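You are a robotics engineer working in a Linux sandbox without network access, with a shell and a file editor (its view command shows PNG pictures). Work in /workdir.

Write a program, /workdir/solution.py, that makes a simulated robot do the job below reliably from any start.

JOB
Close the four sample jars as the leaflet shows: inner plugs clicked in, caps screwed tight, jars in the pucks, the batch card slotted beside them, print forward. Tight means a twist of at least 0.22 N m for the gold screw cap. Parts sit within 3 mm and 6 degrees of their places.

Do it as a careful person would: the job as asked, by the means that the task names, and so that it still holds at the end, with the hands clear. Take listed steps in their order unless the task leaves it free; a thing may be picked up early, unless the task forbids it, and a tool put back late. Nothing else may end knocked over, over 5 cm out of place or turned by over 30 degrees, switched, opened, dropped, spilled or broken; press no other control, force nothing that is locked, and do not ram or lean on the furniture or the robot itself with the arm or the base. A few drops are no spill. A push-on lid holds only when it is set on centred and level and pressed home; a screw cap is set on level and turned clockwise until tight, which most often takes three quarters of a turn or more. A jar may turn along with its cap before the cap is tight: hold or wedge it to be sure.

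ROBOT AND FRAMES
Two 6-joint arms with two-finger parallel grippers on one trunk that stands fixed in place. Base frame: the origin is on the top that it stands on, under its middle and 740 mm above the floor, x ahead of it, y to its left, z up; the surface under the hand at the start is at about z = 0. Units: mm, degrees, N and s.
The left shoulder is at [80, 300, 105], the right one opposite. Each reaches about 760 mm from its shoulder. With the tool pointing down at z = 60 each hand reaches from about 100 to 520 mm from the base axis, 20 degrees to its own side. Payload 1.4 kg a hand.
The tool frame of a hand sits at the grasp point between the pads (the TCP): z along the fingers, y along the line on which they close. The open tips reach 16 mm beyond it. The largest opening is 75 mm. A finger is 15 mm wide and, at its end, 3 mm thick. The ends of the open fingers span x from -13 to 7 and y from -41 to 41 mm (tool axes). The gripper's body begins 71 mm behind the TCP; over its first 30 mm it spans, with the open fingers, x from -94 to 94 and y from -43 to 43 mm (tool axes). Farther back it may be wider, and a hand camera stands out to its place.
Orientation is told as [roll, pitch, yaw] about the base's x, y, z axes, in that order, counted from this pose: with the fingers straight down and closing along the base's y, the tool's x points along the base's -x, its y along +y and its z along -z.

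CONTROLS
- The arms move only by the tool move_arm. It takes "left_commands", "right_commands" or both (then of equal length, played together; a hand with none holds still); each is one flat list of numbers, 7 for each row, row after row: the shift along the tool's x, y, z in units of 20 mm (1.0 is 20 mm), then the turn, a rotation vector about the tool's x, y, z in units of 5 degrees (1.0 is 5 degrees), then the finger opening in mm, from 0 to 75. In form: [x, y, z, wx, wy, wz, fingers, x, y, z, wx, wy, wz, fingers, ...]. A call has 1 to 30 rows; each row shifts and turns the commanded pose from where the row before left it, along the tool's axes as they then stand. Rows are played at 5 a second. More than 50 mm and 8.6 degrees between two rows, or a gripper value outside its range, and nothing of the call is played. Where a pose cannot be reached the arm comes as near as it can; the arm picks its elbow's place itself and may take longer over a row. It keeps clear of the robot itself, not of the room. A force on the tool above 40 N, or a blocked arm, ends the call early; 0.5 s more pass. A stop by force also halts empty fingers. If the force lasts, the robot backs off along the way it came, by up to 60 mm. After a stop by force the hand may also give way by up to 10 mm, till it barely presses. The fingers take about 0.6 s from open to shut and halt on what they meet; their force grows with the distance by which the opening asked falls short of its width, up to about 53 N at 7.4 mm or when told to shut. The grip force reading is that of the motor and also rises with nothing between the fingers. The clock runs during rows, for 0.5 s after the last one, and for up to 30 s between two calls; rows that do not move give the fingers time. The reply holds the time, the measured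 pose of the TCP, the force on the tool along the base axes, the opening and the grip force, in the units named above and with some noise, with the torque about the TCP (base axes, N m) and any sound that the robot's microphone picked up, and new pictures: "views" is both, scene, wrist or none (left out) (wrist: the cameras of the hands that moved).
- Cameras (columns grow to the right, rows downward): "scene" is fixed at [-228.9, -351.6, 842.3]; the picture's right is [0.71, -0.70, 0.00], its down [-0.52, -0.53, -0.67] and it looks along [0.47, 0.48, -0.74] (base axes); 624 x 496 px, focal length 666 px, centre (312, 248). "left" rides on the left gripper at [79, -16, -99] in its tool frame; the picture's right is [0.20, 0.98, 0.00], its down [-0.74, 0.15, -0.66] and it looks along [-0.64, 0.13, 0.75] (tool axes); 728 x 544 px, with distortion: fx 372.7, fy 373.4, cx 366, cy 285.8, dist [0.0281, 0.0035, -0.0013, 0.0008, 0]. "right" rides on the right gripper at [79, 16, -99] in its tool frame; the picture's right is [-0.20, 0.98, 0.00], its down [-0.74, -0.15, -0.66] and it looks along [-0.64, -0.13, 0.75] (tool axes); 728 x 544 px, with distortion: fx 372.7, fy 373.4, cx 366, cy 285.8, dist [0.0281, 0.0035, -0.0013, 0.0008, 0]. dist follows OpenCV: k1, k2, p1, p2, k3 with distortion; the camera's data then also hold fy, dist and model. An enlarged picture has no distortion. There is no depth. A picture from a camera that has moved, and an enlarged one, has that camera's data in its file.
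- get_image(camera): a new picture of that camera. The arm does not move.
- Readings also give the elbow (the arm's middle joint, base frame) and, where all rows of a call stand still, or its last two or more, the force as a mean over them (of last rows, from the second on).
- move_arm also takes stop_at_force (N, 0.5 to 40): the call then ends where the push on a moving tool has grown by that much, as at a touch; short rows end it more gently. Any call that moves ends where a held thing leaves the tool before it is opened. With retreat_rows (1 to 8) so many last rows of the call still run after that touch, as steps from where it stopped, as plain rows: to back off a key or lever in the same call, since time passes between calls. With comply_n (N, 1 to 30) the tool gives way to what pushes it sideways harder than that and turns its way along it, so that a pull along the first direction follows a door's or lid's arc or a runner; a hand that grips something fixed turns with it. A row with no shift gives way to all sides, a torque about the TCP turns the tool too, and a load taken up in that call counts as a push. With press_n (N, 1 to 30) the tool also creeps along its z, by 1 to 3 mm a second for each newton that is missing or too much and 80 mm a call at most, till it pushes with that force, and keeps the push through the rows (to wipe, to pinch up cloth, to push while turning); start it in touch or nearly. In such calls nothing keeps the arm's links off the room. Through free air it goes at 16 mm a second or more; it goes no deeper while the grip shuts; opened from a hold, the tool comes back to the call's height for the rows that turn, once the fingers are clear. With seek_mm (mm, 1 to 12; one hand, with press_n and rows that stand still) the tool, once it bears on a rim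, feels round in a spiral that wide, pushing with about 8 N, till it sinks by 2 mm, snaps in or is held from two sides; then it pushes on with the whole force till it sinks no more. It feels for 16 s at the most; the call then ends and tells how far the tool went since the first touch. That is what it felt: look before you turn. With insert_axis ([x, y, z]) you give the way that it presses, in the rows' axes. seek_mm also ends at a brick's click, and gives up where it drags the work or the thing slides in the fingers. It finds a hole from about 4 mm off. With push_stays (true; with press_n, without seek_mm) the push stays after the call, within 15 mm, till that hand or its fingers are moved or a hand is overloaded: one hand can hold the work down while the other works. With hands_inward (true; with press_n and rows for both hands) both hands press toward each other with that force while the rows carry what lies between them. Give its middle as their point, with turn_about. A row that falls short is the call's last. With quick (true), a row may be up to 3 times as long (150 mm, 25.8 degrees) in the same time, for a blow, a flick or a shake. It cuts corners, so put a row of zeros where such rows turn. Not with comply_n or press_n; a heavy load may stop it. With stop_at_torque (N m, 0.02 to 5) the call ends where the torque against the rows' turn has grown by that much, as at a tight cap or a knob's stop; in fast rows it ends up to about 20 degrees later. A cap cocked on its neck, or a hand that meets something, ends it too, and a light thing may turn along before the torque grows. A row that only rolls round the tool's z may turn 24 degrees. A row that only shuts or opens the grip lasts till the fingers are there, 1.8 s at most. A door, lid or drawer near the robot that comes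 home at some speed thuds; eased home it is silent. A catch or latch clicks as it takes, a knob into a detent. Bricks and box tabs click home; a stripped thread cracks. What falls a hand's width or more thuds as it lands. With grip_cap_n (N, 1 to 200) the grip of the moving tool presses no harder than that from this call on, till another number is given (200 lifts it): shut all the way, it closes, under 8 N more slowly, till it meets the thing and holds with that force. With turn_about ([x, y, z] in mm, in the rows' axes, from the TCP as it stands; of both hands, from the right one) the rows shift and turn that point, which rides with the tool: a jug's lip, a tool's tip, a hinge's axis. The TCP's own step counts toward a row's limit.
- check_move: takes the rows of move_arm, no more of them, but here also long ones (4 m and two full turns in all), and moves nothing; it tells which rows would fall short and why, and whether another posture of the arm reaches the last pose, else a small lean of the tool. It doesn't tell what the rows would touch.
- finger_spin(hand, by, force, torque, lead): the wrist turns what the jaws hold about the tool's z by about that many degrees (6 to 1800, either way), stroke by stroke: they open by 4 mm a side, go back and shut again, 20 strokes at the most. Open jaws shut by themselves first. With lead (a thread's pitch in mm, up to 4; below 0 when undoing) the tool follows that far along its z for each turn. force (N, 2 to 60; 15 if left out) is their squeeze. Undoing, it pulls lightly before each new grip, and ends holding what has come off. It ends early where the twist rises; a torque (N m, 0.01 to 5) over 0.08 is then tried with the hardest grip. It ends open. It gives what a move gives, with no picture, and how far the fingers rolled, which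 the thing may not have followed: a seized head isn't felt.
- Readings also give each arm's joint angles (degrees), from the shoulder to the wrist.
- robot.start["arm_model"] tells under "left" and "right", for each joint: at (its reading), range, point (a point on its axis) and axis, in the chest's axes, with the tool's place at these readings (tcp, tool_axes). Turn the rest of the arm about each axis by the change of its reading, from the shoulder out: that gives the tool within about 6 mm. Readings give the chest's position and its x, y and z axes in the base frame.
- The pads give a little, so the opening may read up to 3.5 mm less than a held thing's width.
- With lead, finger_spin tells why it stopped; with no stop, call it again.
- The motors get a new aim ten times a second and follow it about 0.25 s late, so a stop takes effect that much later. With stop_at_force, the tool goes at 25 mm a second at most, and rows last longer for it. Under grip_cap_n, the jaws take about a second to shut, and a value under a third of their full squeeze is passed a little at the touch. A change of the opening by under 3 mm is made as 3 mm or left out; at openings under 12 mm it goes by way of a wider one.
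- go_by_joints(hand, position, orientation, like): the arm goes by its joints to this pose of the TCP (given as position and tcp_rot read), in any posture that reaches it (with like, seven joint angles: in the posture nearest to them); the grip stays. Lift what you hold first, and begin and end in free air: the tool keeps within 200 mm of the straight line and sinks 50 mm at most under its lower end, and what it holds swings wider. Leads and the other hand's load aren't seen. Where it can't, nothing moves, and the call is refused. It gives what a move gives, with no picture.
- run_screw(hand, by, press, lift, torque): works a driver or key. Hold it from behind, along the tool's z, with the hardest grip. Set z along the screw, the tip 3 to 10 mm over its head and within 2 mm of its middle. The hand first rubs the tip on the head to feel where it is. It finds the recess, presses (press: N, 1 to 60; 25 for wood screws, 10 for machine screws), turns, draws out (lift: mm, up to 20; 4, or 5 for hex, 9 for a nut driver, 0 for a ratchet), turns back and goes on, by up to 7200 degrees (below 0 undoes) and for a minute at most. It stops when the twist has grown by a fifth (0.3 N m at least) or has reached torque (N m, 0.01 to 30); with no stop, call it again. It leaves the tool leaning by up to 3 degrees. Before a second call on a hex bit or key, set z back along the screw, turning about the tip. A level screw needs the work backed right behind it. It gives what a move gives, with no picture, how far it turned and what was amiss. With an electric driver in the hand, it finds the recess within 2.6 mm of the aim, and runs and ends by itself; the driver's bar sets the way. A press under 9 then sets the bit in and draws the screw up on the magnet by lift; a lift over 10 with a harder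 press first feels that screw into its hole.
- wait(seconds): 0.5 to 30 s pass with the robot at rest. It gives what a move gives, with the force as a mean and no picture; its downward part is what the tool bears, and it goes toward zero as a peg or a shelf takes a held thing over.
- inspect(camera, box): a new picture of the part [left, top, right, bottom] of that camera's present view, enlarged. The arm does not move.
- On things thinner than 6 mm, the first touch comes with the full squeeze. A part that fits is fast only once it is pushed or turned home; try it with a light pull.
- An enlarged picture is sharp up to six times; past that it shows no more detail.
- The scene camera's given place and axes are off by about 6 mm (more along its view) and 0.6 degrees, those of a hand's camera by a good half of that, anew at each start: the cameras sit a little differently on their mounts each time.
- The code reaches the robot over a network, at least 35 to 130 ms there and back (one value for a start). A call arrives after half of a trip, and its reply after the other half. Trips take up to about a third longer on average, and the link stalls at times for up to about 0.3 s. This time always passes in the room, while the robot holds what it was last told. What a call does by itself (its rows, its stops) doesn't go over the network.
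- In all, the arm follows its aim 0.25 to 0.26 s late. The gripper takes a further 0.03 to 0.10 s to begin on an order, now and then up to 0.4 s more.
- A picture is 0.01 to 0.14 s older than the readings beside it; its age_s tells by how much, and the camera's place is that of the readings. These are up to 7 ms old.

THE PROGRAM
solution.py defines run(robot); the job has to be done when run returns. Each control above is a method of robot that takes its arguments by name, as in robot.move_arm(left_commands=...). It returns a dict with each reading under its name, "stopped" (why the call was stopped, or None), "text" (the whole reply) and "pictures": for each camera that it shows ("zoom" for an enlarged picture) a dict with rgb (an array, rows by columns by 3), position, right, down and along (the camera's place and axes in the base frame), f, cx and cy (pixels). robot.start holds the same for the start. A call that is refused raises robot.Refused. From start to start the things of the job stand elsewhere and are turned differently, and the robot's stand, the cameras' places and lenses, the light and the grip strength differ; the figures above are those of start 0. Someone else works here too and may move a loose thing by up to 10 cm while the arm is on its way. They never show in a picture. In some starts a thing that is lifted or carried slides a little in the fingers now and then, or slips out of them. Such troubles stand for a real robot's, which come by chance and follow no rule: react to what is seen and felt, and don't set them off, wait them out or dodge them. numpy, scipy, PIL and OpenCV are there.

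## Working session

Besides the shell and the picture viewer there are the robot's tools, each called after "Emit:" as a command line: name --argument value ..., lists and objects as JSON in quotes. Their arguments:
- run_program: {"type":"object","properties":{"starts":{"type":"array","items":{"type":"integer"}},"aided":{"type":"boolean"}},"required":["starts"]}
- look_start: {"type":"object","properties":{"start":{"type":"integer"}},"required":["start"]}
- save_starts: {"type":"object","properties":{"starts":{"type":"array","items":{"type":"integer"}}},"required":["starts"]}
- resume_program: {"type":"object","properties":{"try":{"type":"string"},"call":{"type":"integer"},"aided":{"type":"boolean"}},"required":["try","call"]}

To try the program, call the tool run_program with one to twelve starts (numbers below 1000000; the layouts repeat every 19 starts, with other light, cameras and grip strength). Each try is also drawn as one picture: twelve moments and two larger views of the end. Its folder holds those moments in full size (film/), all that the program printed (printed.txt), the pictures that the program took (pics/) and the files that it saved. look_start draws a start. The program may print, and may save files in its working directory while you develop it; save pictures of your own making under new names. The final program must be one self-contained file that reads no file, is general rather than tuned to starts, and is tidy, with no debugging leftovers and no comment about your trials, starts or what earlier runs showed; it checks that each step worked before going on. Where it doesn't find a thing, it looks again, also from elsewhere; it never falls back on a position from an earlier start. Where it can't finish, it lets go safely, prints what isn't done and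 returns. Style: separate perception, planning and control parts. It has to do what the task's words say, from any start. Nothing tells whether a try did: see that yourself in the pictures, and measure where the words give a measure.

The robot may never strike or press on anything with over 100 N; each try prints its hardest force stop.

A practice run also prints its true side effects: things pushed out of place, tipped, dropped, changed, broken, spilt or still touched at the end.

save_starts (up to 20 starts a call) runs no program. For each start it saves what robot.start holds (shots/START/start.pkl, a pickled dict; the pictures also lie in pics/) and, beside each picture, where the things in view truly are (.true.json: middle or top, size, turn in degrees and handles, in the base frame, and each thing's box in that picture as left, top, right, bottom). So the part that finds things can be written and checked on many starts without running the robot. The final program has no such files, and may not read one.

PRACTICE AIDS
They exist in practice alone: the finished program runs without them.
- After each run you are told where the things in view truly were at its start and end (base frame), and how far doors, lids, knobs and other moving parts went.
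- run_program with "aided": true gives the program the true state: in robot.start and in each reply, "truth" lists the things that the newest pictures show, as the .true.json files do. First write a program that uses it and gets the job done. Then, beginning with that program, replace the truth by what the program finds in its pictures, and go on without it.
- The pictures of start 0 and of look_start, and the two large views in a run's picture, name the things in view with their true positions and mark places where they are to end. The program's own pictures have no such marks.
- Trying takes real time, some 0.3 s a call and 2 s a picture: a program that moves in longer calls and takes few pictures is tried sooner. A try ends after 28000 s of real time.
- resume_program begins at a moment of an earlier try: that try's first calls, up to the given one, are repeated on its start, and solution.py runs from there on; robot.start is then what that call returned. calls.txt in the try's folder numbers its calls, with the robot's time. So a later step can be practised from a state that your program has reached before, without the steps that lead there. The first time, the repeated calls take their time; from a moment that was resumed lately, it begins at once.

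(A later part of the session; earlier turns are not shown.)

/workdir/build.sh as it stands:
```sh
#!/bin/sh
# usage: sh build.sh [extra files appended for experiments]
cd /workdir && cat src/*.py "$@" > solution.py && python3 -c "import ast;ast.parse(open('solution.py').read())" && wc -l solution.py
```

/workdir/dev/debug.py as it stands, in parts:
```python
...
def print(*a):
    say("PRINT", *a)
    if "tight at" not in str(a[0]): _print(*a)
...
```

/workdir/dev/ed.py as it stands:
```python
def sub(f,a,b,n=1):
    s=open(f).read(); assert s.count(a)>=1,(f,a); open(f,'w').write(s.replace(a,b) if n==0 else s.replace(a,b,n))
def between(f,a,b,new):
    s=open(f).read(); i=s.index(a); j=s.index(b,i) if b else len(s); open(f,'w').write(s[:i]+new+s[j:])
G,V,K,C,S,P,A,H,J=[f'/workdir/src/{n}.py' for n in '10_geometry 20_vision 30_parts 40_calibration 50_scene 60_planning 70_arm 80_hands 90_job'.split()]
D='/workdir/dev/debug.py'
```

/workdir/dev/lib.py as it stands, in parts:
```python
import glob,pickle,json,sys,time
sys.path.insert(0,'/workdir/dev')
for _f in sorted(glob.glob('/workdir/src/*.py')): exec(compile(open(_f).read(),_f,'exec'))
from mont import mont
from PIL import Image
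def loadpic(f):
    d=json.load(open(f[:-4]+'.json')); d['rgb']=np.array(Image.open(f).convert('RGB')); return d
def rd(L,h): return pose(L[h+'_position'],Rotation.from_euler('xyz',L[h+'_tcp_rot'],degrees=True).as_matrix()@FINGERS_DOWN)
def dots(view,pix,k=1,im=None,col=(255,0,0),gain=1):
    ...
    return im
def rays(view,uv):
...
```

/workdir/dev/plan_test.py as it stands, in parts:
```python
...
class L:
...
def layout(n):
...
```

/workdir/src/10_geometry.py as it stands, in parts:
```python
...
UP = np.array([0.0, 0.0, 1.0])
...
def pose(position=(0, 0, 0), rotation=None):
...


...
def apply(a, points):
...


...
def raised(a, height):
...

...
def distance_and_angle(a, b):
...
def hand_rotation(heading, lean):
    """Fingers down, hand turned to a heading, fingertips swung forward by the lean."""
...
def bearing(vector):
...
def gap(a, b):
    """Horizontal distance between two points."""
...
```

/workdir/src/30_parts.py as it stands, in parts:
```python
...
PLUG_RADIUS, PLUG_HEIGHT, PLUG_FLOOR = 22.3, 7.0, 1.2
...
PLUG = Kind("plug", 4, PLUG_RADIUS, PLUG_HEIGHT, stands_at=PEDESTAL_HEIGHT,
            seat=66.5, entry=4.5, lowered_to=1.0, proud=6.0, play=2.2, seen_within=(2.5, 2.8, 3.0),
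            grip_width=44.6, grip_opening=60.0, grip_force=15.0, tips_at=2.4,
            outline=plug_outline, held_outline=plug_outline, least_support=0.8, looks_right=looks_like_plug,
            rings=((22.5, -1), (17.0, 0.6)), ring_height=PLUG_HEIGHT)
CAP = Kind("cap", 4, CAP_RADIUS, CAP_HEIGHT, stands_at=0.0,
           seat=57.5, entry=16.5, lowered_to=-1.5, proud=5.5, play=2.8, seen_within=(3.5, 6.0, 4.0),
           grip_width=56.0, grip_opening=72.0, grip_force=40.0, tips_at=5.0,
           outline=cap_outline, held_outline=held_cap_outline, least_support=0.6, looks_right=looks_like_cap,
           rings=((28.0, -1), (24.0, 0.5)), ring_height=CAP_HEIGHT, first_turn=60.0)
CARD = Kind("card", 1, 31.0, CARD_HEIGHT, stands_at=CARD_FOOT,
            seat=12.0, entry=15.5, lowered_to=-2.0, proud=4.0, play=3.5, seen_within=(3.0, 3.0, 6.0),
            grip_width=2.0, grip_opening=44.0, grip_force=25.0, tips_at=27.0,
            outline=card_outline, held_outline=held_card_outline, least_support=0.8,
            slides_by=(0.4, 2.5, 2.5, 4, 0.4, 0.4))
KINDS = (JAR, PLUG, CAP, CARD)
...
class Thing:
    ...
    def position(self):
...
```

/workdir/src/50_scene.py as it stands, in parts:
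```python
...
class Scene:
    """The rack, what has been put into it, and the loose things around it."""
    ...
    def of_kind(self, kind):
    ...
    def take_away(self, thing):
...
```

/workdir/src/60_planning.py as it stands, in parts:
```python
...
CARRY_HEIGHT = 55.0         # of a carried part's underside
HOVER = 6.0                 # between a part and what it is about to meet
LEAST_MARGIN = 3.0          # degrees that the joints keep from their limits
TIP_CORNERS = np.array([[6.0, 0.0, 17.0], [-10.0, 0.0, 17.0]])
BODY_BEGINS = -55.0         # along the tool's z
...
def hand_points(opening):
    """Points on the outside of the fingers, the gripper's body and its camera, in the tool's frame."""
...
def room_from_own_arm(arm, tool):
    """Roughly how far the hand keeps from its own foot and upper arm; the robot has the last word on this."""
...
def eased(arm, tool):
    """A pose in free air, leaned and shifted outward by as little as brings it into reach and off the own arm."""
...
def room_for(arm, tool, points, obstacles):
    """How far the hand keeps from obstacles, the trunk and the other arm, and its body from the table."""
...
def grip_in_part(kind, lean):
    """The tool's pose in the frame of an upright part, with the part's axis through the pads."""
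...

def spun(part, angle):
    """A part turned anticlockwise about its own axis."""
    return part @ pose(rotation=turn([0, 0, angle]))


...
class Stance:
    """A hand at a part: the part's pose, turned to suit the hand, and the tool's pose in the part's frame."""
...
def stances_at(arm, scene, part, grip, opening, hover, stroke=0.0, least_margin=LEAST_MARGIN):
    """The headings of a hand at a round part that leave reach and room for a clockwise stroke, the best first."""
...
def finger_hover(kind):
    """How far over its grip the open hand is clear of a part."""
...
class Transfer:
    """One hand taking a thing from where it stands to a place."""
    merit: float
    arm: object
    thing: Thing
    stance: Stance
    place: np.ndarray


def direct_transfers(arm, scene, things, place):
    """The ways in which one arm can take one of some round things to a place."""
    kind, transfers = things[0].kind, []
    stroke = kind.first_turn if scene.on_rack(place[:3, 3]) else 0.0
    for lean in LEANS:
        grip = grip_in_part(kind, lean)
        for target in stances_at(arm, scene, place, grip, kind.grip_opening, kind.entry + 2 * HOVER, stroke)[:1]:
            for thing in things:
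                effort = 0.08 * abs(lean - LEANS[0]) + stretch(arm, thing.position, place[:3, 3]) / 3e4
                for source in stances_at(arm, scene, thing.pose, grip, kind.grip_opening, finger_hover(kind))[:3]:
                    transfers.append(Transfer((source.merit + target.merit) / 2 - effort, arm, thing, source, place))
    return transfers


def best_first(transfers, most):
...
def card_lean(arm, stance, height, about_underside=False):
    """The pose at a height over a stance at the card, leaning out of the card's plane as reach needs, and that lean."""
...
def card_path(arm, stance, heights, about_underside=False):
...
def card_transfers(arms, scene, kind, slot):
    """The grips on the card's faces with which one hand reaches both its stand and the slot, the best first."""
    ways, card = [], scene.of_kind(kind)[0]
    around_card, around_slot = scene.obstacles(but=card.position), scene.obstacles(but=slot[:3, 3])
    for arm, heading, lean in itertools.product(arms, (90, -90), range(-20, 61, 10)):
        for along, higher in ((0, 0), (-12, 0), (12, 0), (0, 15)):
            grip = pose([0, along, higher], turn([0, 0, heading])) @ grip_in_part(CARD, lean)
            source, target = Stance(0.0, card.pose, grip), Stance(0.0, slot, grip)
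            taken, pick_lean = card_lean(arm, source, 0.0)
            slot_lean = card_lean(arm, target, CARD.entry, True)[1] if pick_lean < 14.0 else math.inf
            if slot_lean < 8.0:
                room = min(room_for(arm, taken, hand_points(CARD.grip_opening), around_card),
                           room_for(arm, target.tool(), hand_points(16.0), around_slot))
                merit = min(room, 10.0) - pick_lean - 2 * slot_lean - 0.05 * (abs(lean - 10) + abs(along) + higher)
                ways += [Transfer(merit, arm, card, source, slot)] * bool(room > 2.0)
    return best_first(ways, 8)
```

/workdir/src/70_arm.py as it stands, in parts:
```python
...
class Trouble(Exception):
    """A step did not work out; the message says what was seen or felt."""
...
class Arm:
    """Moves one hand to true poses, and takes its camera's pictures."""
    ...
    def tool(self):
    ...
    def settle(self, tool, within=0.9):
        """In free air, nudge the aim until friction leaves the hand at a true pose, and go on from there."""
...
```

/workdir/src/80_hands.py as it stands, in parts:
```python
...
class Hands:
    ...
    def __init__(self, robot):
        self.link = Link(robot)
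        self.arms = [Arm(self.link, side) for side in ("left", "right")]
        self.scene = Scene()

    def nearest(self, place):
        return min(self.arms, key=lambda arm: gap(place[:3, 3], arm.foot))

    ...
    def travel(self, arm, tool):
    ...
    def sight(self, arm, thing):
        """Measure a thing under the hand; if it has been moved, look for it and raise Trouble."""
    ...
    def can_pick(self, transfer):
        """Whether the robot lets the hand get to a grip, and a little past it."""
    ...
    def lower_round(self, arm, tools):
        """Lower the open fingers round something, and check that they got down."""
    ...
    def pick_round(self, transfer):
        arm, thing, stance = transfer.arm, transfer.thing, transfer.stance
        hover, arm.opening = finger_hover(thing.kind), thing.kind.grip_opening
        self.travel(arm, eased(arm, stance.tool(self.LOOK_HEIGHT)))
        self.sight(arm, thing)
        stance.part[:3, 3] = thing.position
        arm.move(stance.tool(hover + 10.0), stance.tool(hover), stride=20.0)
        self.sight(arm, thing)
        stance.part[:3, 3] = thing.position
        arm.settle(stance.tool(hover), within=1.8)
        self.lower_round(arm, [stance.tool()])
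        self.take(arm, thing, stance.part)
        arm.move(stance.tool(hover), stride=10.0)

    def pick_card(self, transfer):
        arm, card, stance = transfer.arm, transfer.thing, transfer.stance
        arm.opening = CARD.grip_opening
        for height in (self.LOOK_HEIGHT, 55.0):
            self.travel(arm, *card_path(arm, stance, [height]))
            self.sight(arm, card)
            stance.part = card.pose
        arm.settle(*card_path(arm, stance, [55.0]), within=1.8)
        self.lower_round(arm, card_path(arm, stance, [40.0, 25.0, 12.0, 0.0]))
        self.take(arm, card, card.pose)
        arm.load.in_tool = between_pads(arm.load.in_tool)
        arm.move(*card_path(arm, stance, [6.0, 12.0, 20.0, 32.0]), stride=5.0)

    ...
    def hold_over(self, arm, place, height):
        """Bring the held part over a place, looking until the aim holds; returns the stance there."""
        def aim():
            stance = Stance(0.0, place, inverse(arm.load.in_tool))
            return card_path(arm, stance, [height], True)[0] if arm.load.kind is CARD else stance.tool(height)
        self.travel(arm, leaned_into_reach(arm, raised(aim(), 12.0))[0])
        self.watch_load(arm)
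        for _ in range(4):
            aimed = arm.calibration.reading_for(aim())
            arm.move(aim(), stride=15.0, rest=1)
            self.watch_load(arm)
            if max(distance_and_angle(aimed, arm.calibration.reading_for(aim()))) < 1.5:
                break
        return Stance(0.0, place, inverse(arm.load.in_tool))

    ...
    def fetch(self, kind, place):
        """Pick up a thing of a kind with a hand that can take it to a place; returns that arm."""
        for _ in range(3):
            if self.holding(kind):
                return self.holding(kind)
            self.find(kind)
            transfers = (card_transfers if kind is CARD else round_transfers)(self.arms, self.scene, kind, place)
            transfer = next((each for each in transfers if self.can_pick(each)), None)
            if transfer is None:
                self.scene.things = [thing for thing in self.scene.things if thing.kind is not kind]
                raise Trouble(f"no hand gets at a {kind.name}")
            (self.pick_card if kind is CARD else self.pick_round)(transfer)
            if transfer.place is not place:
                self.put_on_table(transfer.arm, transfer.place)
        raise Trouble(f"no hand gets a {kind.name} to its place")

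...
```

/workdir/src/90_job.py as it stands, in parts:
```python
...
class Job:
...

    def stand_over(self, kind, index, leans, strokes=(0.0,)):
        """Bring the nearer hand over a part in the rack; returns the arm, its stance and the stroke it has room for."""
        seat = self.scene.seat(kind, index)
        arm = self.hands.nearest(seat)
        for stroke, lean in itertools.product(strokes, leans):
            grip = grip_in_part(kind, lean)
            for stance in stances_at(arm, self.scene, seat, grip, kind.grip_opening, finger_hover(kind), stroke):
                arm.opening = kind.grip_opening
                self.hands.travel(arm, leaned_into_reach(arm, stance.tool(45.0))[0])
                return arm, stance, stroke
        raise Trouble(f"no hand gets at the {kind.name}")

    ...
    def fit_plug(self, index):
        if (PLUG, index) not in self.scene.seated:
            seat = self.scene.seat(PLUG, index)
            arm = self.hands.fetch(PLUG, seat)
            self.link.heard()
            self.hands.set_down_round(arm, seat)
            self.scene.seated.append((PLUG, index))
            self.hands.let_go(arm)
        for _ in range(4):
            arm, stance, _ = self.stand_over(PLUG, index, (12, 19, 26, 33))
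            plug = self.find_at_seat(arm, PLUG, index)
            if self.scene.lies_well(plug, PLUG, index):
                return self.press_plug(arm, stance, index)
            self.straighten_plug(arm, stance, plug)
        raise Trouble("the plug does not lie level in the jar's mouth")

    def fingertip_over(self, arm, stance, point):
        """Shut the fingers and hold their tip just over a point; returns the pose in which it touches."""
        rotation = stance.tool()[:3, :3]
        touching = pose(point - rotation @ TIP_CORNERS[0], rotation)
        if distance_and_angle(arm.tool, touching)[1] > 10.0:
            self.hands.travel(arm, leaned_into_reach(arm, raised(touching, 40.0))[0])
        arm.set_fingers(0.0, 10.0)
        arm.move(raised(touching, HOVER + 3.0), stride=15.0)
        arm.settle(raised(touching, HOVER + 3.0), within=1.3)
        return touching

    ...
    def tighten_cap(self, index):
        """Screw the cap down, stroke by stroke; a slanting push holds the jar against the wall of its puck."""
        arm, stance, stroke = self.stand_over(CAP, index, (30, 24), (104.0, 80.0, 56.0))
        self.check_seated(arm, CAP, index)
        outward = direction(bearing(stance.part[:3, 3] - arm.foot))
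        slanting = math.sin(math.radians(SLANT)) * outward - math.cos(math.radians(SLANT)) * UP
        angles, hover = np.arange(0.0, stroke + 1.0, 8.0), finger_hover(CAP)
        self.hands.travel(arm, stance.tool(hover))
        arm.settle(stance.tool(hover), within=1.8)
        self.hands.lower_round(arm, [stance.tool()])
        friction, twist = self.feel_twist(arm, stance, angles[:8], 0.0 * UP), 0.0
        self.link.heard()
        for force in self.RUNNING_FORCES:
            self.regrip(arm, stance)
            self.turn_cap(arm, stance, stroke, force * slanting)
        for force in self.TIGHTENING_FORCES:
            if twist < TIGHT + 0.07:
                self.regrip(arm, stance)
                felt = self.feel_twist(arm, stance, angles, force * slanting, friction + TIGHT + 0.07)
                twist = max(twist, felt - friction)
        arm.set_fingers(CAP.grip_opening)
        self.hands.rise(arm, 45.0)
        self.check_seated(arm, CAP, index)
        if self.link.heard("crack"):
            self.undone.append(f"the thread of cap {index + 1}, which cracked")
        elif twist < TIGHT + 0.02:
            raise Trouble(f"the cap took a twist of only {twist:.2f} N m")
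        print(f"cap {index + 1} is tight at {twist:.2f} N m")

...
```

```bash
cd /workdir/dev && cat > e1.py <<'EOF'
from ed import *
sub(P,'''HOVER = 6.0                 # between a part and what it is about to meet
''','''HOVER = 6.0                 # between a part and what it is about to meet
CARD_HOVER = 55.0           # over a grip on the card, where the open fingers are clear of it
''')
sub(P,'''    stance: Stance
    place: np.ndarray

''','''    stance: Stance
    place: np.ndarray

    def is_like(self, other):
        distance, angle = distance_and_angle(self.stance.tool(), other.stance.tool())
        return self.arm is other.arm and distance < 15.0 and angle < 6.0

''')
between(P,'''            taken, pick_lean = card_lean(arm, source, 0.0)''',None,'''            taken, pick_lean = card_lean(arm, source, 0.0)
            hover_lean = card_lean(arm, source, CARD_HOVER)[1] if pick_lean < 14.0 else math.inf
            slot_lean = card_lean(arm, target, CARD.entry + HOVER, True)[1] if hover_lean < 24.0 else math.inf
            if slot_lean < 10.0:
                room = min(room_for(arm, taken, hand_points(CARD.grip_opening), around_card),
                           room_for(arm, target.tool(), hand_points(16.0), around_slot))
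                effort = pick_lean + 0.2 * hover_lean + 2 * slot_lean + 0.05 * (abs(lean - 10) + abs(along) + higher)
                margin = min(arm.margin(source.tool(CARD_HOVER)), arm.margin(target.tool(CARD.entry + HOVER)))
                merit = min(room, 10.0) + 0.3 * np.clip(margin, 0.0, 8.0) - effort
                ways += [Transfer(merit, arm, card, source, slot)] * bool(room > 2.0)
    return best_first(ways, 24)
''')
between(H,'''        for height in (self.LOOK_HEIGHT, 55.0):''','''        self.lower_round(arm, card_path''','''        for height in (self.LOOK_HEIGHT, CARD_HOVER):
            self.travel(arm, eased(arm, *card_path(arm, stance, [height])))
            self.sight(arm, card)
            stance.part = card.pose
        self.travel(arm, *card_path(arm, stance, [CARD_HOVER]))
        arm.settle(*card_path(arm, stance, [CARD_HOVER]), within=1.8)
''')
EOF
python3 e1.py && cat > t_card.py <<'EOF'
from plan_test import *
for n in range(19):
    st,sc=layout(n); arms=[Arm(L(st),h) for h in('left','right')]
    for k in KINDS[:3]:
        for t in sc.of_kind(k): sc.take_away(t)
        sc.seated+=[(k,i) for i in range(4)]
    t0=time.time(); slot=sc.seat(CARD,0); ways=card_transfers(arms,sc,CARD,slot)
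    def d(w):
        tg=Stance(0,slot,w.stance.grip)
        return f"{w.arm.side[0]} lean{math.degrees(math.acos(-w.stance.grip[2,2])):.0f} m{w.merit:.1f} pk{card_lean(w.arm,w.stance,0)[1]:.0f} hv{card_lean(w.arm,w.stance,55)[1]:.0f} lk{card_lean(w.arm,w.stance,75)[1]:.0f} sl{card_lean(w.arm,tg,21.5,True)[1]:.0f} own{room_from_own_arm(w.arm,w.stance.tool()):.0f}"
    pl=[]
    for i in range(4):
        seat=sc.seat(PLUG,i); arm=min(arms,key=lambda a:gap(seat[:3,3],a.foot))
        pl.append(next((l for l in (12,19,26,33) if stances_at(arm,sc,seat,grip_in_part(PLUG,l),60,finger_hover(PLUG),0,9.0)),None))
    print(n,sc.of_kind(CARD)[0].position[:2],round(bearing(sc.of_kind(CARD)[0].pose[:3,0])),slot[:2,3],len(ways),'|',' | '.join(d(w) for w in ways[:1]),pl,f'{time.time()-t0:.0f}s')
EOF
python3 t_card.py
```

```text
0 [ 479. -231.] -31 [406. -66.] 24 | r lean10 m12.4 pk0 hv0 lk0 sl0 own160 [12, 12, 12, 12] 0s
1 [495.  -6.] -23 [424. 130.] 24 | r lean40 m10.9 pk0 hv0 lk0 sl0 own226 [12, 12, 12, 12] 0s
2 [ 516. -274.] 23 [ 436. -160.] 24 | r lean20 m10.6 pk0 hv0 lk3 sl0 own220 [12, 12, 19, 12] 0s
3 [ 426. -315.] 7 [ 406. -158.] 24 | r lean10 m12.4 pk0 hv0 lk0 sl0 own207 [12, 12, 12, 12] 0s
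4 [ 475. -299.] 23 [ 412. -156.] 24 | r lean10 m12.1 pk0 hv0 lk0 sl0 own217 [12, 12, 12, 12] 0s
5 [500. -28.] -25 [422.  88.] 24 | r lean30 m11.4 pk0 hv0 lk0 sl0 own188 [12, 12, 12, 12] 0s
6 [429. -45.] 10 [420. 138.] 15 | l lean30 m10.8 pk0 hv0 lk0 sl0 own190 [12, 12, 12, 12] 1s
7 [437. -64.] -10 [422. 100.] 24 | r lean30 m9.6 pk0 hv0 lk0 sl0 own202 [12, 12, 12, 12] 1s
8 [ 384. -273.] 21 [400. -72.] 19 | r lean10 m12.4 pk0 hv0 lk0 sl0 own185 [12, 12, 12, 12] 1s
9 [454. -53.] 35 [422.  82.] 12 | l lean30 m10.8 pk0 hv0 lk0 sl0 own174 [12, 12, 12, 12] 1s
10 [ 434. -208.] 26 [421. -71.] 20 | r lean10 m12.0 pk0 hv0 lk2 sl0 own214 [12, 12, 12, 12] 0s
11 [ 453. -309.] -36 [ 400. -152.] 24 | r lean10 m12.4 pk0 hv0 lk0 sl0 own171 [12, 12, 12, 12] 0s
12 [ 537. -208.] 15 [438. -66.] 24 | r lean0 m7.0 pk0 hv8 lk9 sl0 own182 [12, 12, 12, 12] 1s
13 [ 450. -233.] -22 [432. -54.] 21 | r lean10 m12.4 pk0 hv0 lk0 sl0 own176 [12, 12, 12, 12] 1s
14 [514. -51.] -2 [424.  76.] 23 | r lean40 m10.9 pk0 hv0 lk0 sl0 own226 [12, 12, 12, 12] 1s
15 [ 481. -341.] 16 [ 412. -170.] 24 | r lean10 m12.2 pk0 hv0 lk2 sl0 own217 [12, 12, 12, 12] 0s
16 [ 537. -290.] -7 [ 412. -166.] 24 | r lean10 m8.8 pk0 hv6 lk9 sl0 own186 [12, 12, 12, 12] 0s
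17 [ 459. -244.] -22 [412. -64.] 24 | r lean10 m12.4 pk0 hv0 lk0 sl0 own179 [12, 12, 12, 12] 0s
18 [ 541. -206.] -6 [412. -84.] 24 | r lean50 m10.3 pk0 hv0 lk2 sl0 own223 [12, 12, 12, 12] 0s
```

```bash
cd /workdir/dev && cat > e1.py <<'EOF'
from ed import *
between(H,'''        for height in (self.LOOK_HEIGHT, CARD_HOVER):''','''        self.lower_round(arm, card_path''','''        self.travel(arm, eased(arm, stance.tool(self.LOOK_HEIGHT)))
        self.sight(arm, card)
        stance.part = card.pose
        self.travel(arm, *card_path(arm, stance, [CARD_HOVER]))
        self.sight(arm, card)
        stance.part = card.pose
        arm.settle(*card_path(arm, stance, [CARD_HOVER]), within=1.8)
''')
sub(H,'''        self.scene = Scene()

''','''        self.scene = Scene()
        self.tried = []         # transfers that were begun, so that a second try is made differently

''')
between(H,'''            transfer = next((each for each in transfers if self.can_pick(each)), None)''','''            (self.pick_card if''','''            untried = (each for each in transfers if not any(map(each.is_like, self.tried)))
            transfer = next(filter(self.can_pick, untried), None)
            if transfer is None:
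                self.scene.things, self.tried = [thing for thing in self.scene.things if thing.kind is not kind], []
                raise Trouble(f"no hand gets at a {kind.name}")
            self.tried.append(transfer)
''')
sub(J,'''    def stand_over(self, kind, index, leans, strokes=(0.0,)):''','''    def stand_over(self, kind, index, leans, strokes=(0.0,), least_margin=LEAST_MARGIN):''')
sub(J,'''            grip = grip_in_part(kind, lean)
            for stance in stances_at(arm, self.scene, seat, grip, kind.grip_opening, finger_hover(kind), stroke):
                arm.opening = kind.grip_opening
''','''            grip, opening = grip_in_part(kind, lean), kind.grip_opening
            for stance in stances_at(arm, self.scene, seat, grip, opening, finger_hover(kind), stroke, least_margin):
                arm.opening = opening
''')
sub(J,'''self.stand_over(PLUG, index, (12, 19, 26, 33))''','''self.stand_over(PLUG, index, (12, 19, 26, 33, 40), least_margin=3 * LEAST_MARGIN)''')
EOF
python3 e1.py && cat > t_card2.py <<'EOF'
from plan_test import *
rng=np.random.default_rng(1)
for n in range(19):
  out=[]
  for rep in range(8):
    st,sc=layout(n); arms=[Arm(L(st),h) for h in('left','right')]
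    for a in arms: a.calibration.state[:6]=np.clip(rng.normal(size=6)*[.5,.5,.6,3,2,2.5],-6,6)
    for k in KINDS[:3]:
        for t in sc.of_kind(k): sc.take_away(t)
        sc.seated+=[(k,i) for i in range(4)]
    slot=sc.seat(CARD,0); ways=card_transfers(arms,sc,CARD,slot)
    pl=[]; mg=[]
    for i in range(4):
        seat=sc.seat(PLUG,i); arm=min(arms,key=lambda a:gap(seat[:3,3],a.foot))
        l,s=next(((l,s) for l in (12,19,26,33,40) for s in stances_at(arm,sc,seat,grip_in_part(PLUG,l),60,finger_hover(PLUG),0,9.0)),(None,None))
        R=s.tool()[:3,:3]; t=pose(apply(s.part,PLUG_HEIGHT*UP)-R@TIP_CORNERS[0],R); pl.append(l); mg.append(arm.margin(raised(t,12)))
    out.append(f"{len(ways)}/{ways[0].merit:.0f}p{max(pl)}m{min(mg):.0f}" if ways else "NONE")
  print(n,*out)
EOF
python3 t_card2.py
```

```text
0 24/12p12m10 24/12p12m16 24/12p12m13 24/12p12m14 24/12p12m12 24/12p12m11 24/12p12m17 24/12p12m14
1 24/11p12m23 24/11p12m22 24/11p12m23 24/11p12m19 24/11p12m23 24/11p12m22 24/11p12m22 24/11p12m28
2 24/11p19m13 24/9p19m14 24/10p19m14 24/10p19m18 24/11p19m13 24/10p19m16 24/11p19m17 24/10p19m17
3 24/12p12m16 24/12p12m11 24/12p12m13 24/12p12m12 24/12p12m14 24/12p12m8 24/12p12m13 24/12p12m9
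4 23/11p12m15 24/12p12m14 24/12p12m14 24/12p12m14 24/12p12m10 24/12p12m12 24/12p12m16 24/12p12m9
5 24/11p12m25 24/11p12m22 24/11p12m26 24/11p12m20 24/11p12m22 24/11p12m26 24/11p12m27 24/11p12m29
6 15/11p12m22 15/11p12m20 15/11p12m23 15/11p12m24 15/11p12m28 15/11p12m22 15/11p12m20 15/11p12m19
7 24/10p12m24 24/10p12m22 24/10p12m21 24/10p12m28 24/10p12m26 24/10p12m24 24/10p12m23 24/10p12m24
8 13/11p12m17 17/12p12m17 15/12p12m12 17/12p12m11 21/12p12m14 19/12p12m10 19/11p12m17 19/12p12m15
9 12/11p12m28 12/11p12m28 12/11p12m22 12/11p12m26 12/11p12m26 12/11p12m27 12/11p12m18 12/11p12m21
10 20/12p12m8 20/11p12m12 21/12p12m8 17/11p12m11 19/12p12m12 19/12p12m11 15/10p12m12 16/12p12m6
11 24/12p12m16 24/12p12m15 24/12p12m14 24/12p12m14 24/12p12m12 24/12p12m13 24/12p12m15 24/12p12m16
12 24/7p19m13 24/7p12m3 24/5p12m3 24/5p12m3 24/6p19m14 24/7p12m3 24/5p12m3 24/7p19m15
13 24/12p12m9 22/12p12m7 23/12p12m6 17/12p12m13 17/12p12m13 20/12p12m14 24/12p19m14 23/12p19m14
14 23/11p12m26 24/11p12m23 23/11p12m17 23/11p12m22 23/11p12m20 23/11p12m23 23/11p12m25 23/11p12m20
15 24/11p12m10 24/11p12m6 24/11p12m7 24/12p12m9 24/12p12m10 24/12p12m10 24/12p12m9 24/12p12m10
16 24/9p12m8 24/9p12m12 24/9p12m9 24/9p12m9 24/8p12m9 24/9p12m12 24/9p12m11 24/9p12m7
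17 24/12p12m14 24/12p12m12 24/12p12m15 24/12p12m18 24/12p12m15 24/12p12m12 24/12p12m16 24/12p12m17
18 24/10p12m11 24/9p12m7 24/10p12m11 24/11p12m11 24/11p12m7 24/10p12m8 24/11p12m7 24/11p12m11
```

```bash
cd /workdir/dev && cat > e1.py <<'EOF'
from ed import *
sub(P,'''def spun(part, angle):''','''def fingertip_on(point, rotation):
    """The tool's pose in which the tip of the shut fingers touches a point."""
    return pose(point - rotation @ TIP_CORNERS[0], rotation)


def spun(part, angle):''')
sub(J,'''    def stand_over(self, kind, index, leans, strokes=(0.0,), least_margin=LEAST_MARGIN):''','''    def stand_over(self, kind, index, grips, strokes=(0.0,), least_margin=LEAST_MARGIN):''')
between(J,'''        arm = self.hands.nearest(seat)
        for stroke, lean in''','''                arm.opening = opening
''','''        arm, opening = self.hands.nearest(seat), kind.grip_opening
        for stroke, grip in itertools.product(strokes, grips):
            for stance in stances_at(arm, self.scene, seat, grip, opening, finger_hover(kind), stroke, least_margin):
''')
sub(J,'''        for _ in range(4):
            arm, stance, _ = self.stand_over(PLUG, index, (12, 19, 26, 33, 40), least_margin=3 * LEAST_MARGIN)''','''        grips = [fingertip_on(PLUG_HEIGHT * UP, hand_rotation(0.0, lean)) for lean in (12, 19, 26, 33)]
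        for _ in range(4):
            arm, stance, _ = self.stand_over(PLUG, index, grips, least_margin=3 * LEAST_MARGIN)''')
sub(J,'''        rotation = stance.tool()[:3, :3]
        touching = pose(point - rotation @ TIP_CORNERS[0], rotation)
''','''        touching = fingertip_on(point, stance.tool()[:3, :3])
''')
sub(J,'''        arm, stance, stroke = self.stand_over(CAP, index, (30, 24), (104.0, 80.0, 56.0))''','''        grips = [grip_in_part(CAP, lean) for lean in (30, 24)]
        arm, stance, stroke = self.stand_over(CAP, index, grips, (104.0, 80.0, 56.0))''')
sub(K,'tips_at=2.4','tips_at=2.7')
sub('t_card2.py','grip_in_part(PLUG,l)','fingertip_on(PLUG_HEIGHT*UP,hand_rotation(0,l))')
sub('t_card2.py','slot=sc.seat(CARD,0); ways=card_transfers(arms,sc,CARD,slot)','ways=0')
sub('t_card2.py','''f"{len(ways)}/{ways[0].merit:.0f}p{max(pl)}m{min(mg):.0f}" if ways else "NONE"''','''f"p{max(pl)}m{min(mg):.0f}"''')
EOF
python3 e1.py && python3 t_card2.py | sed -n '3p;11p;13p;14p;19p'; cd .. && sh build.sh dev/debug.py
```

```text
2 p19m13 p19m14 p19m14 p19m18 p19m13 p19m16 p19m17 p19m17
10 p19m18 p12m12 p19m17 p12m11 p12m12 p12m11 p12m12 p19m16
12 p19m13 p19m22 p19m22 p19m19 p19m14 p19m17 p19m19 p19m15
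13 p12m9 p19m16 p19m15 p12m13 p12m13 p12m14 p19m14 p19m14
18 p12m11 p19m17 p12m11 p12m11 p19m18 p19m19 p19m18 p12m11
2122 solution.py
```

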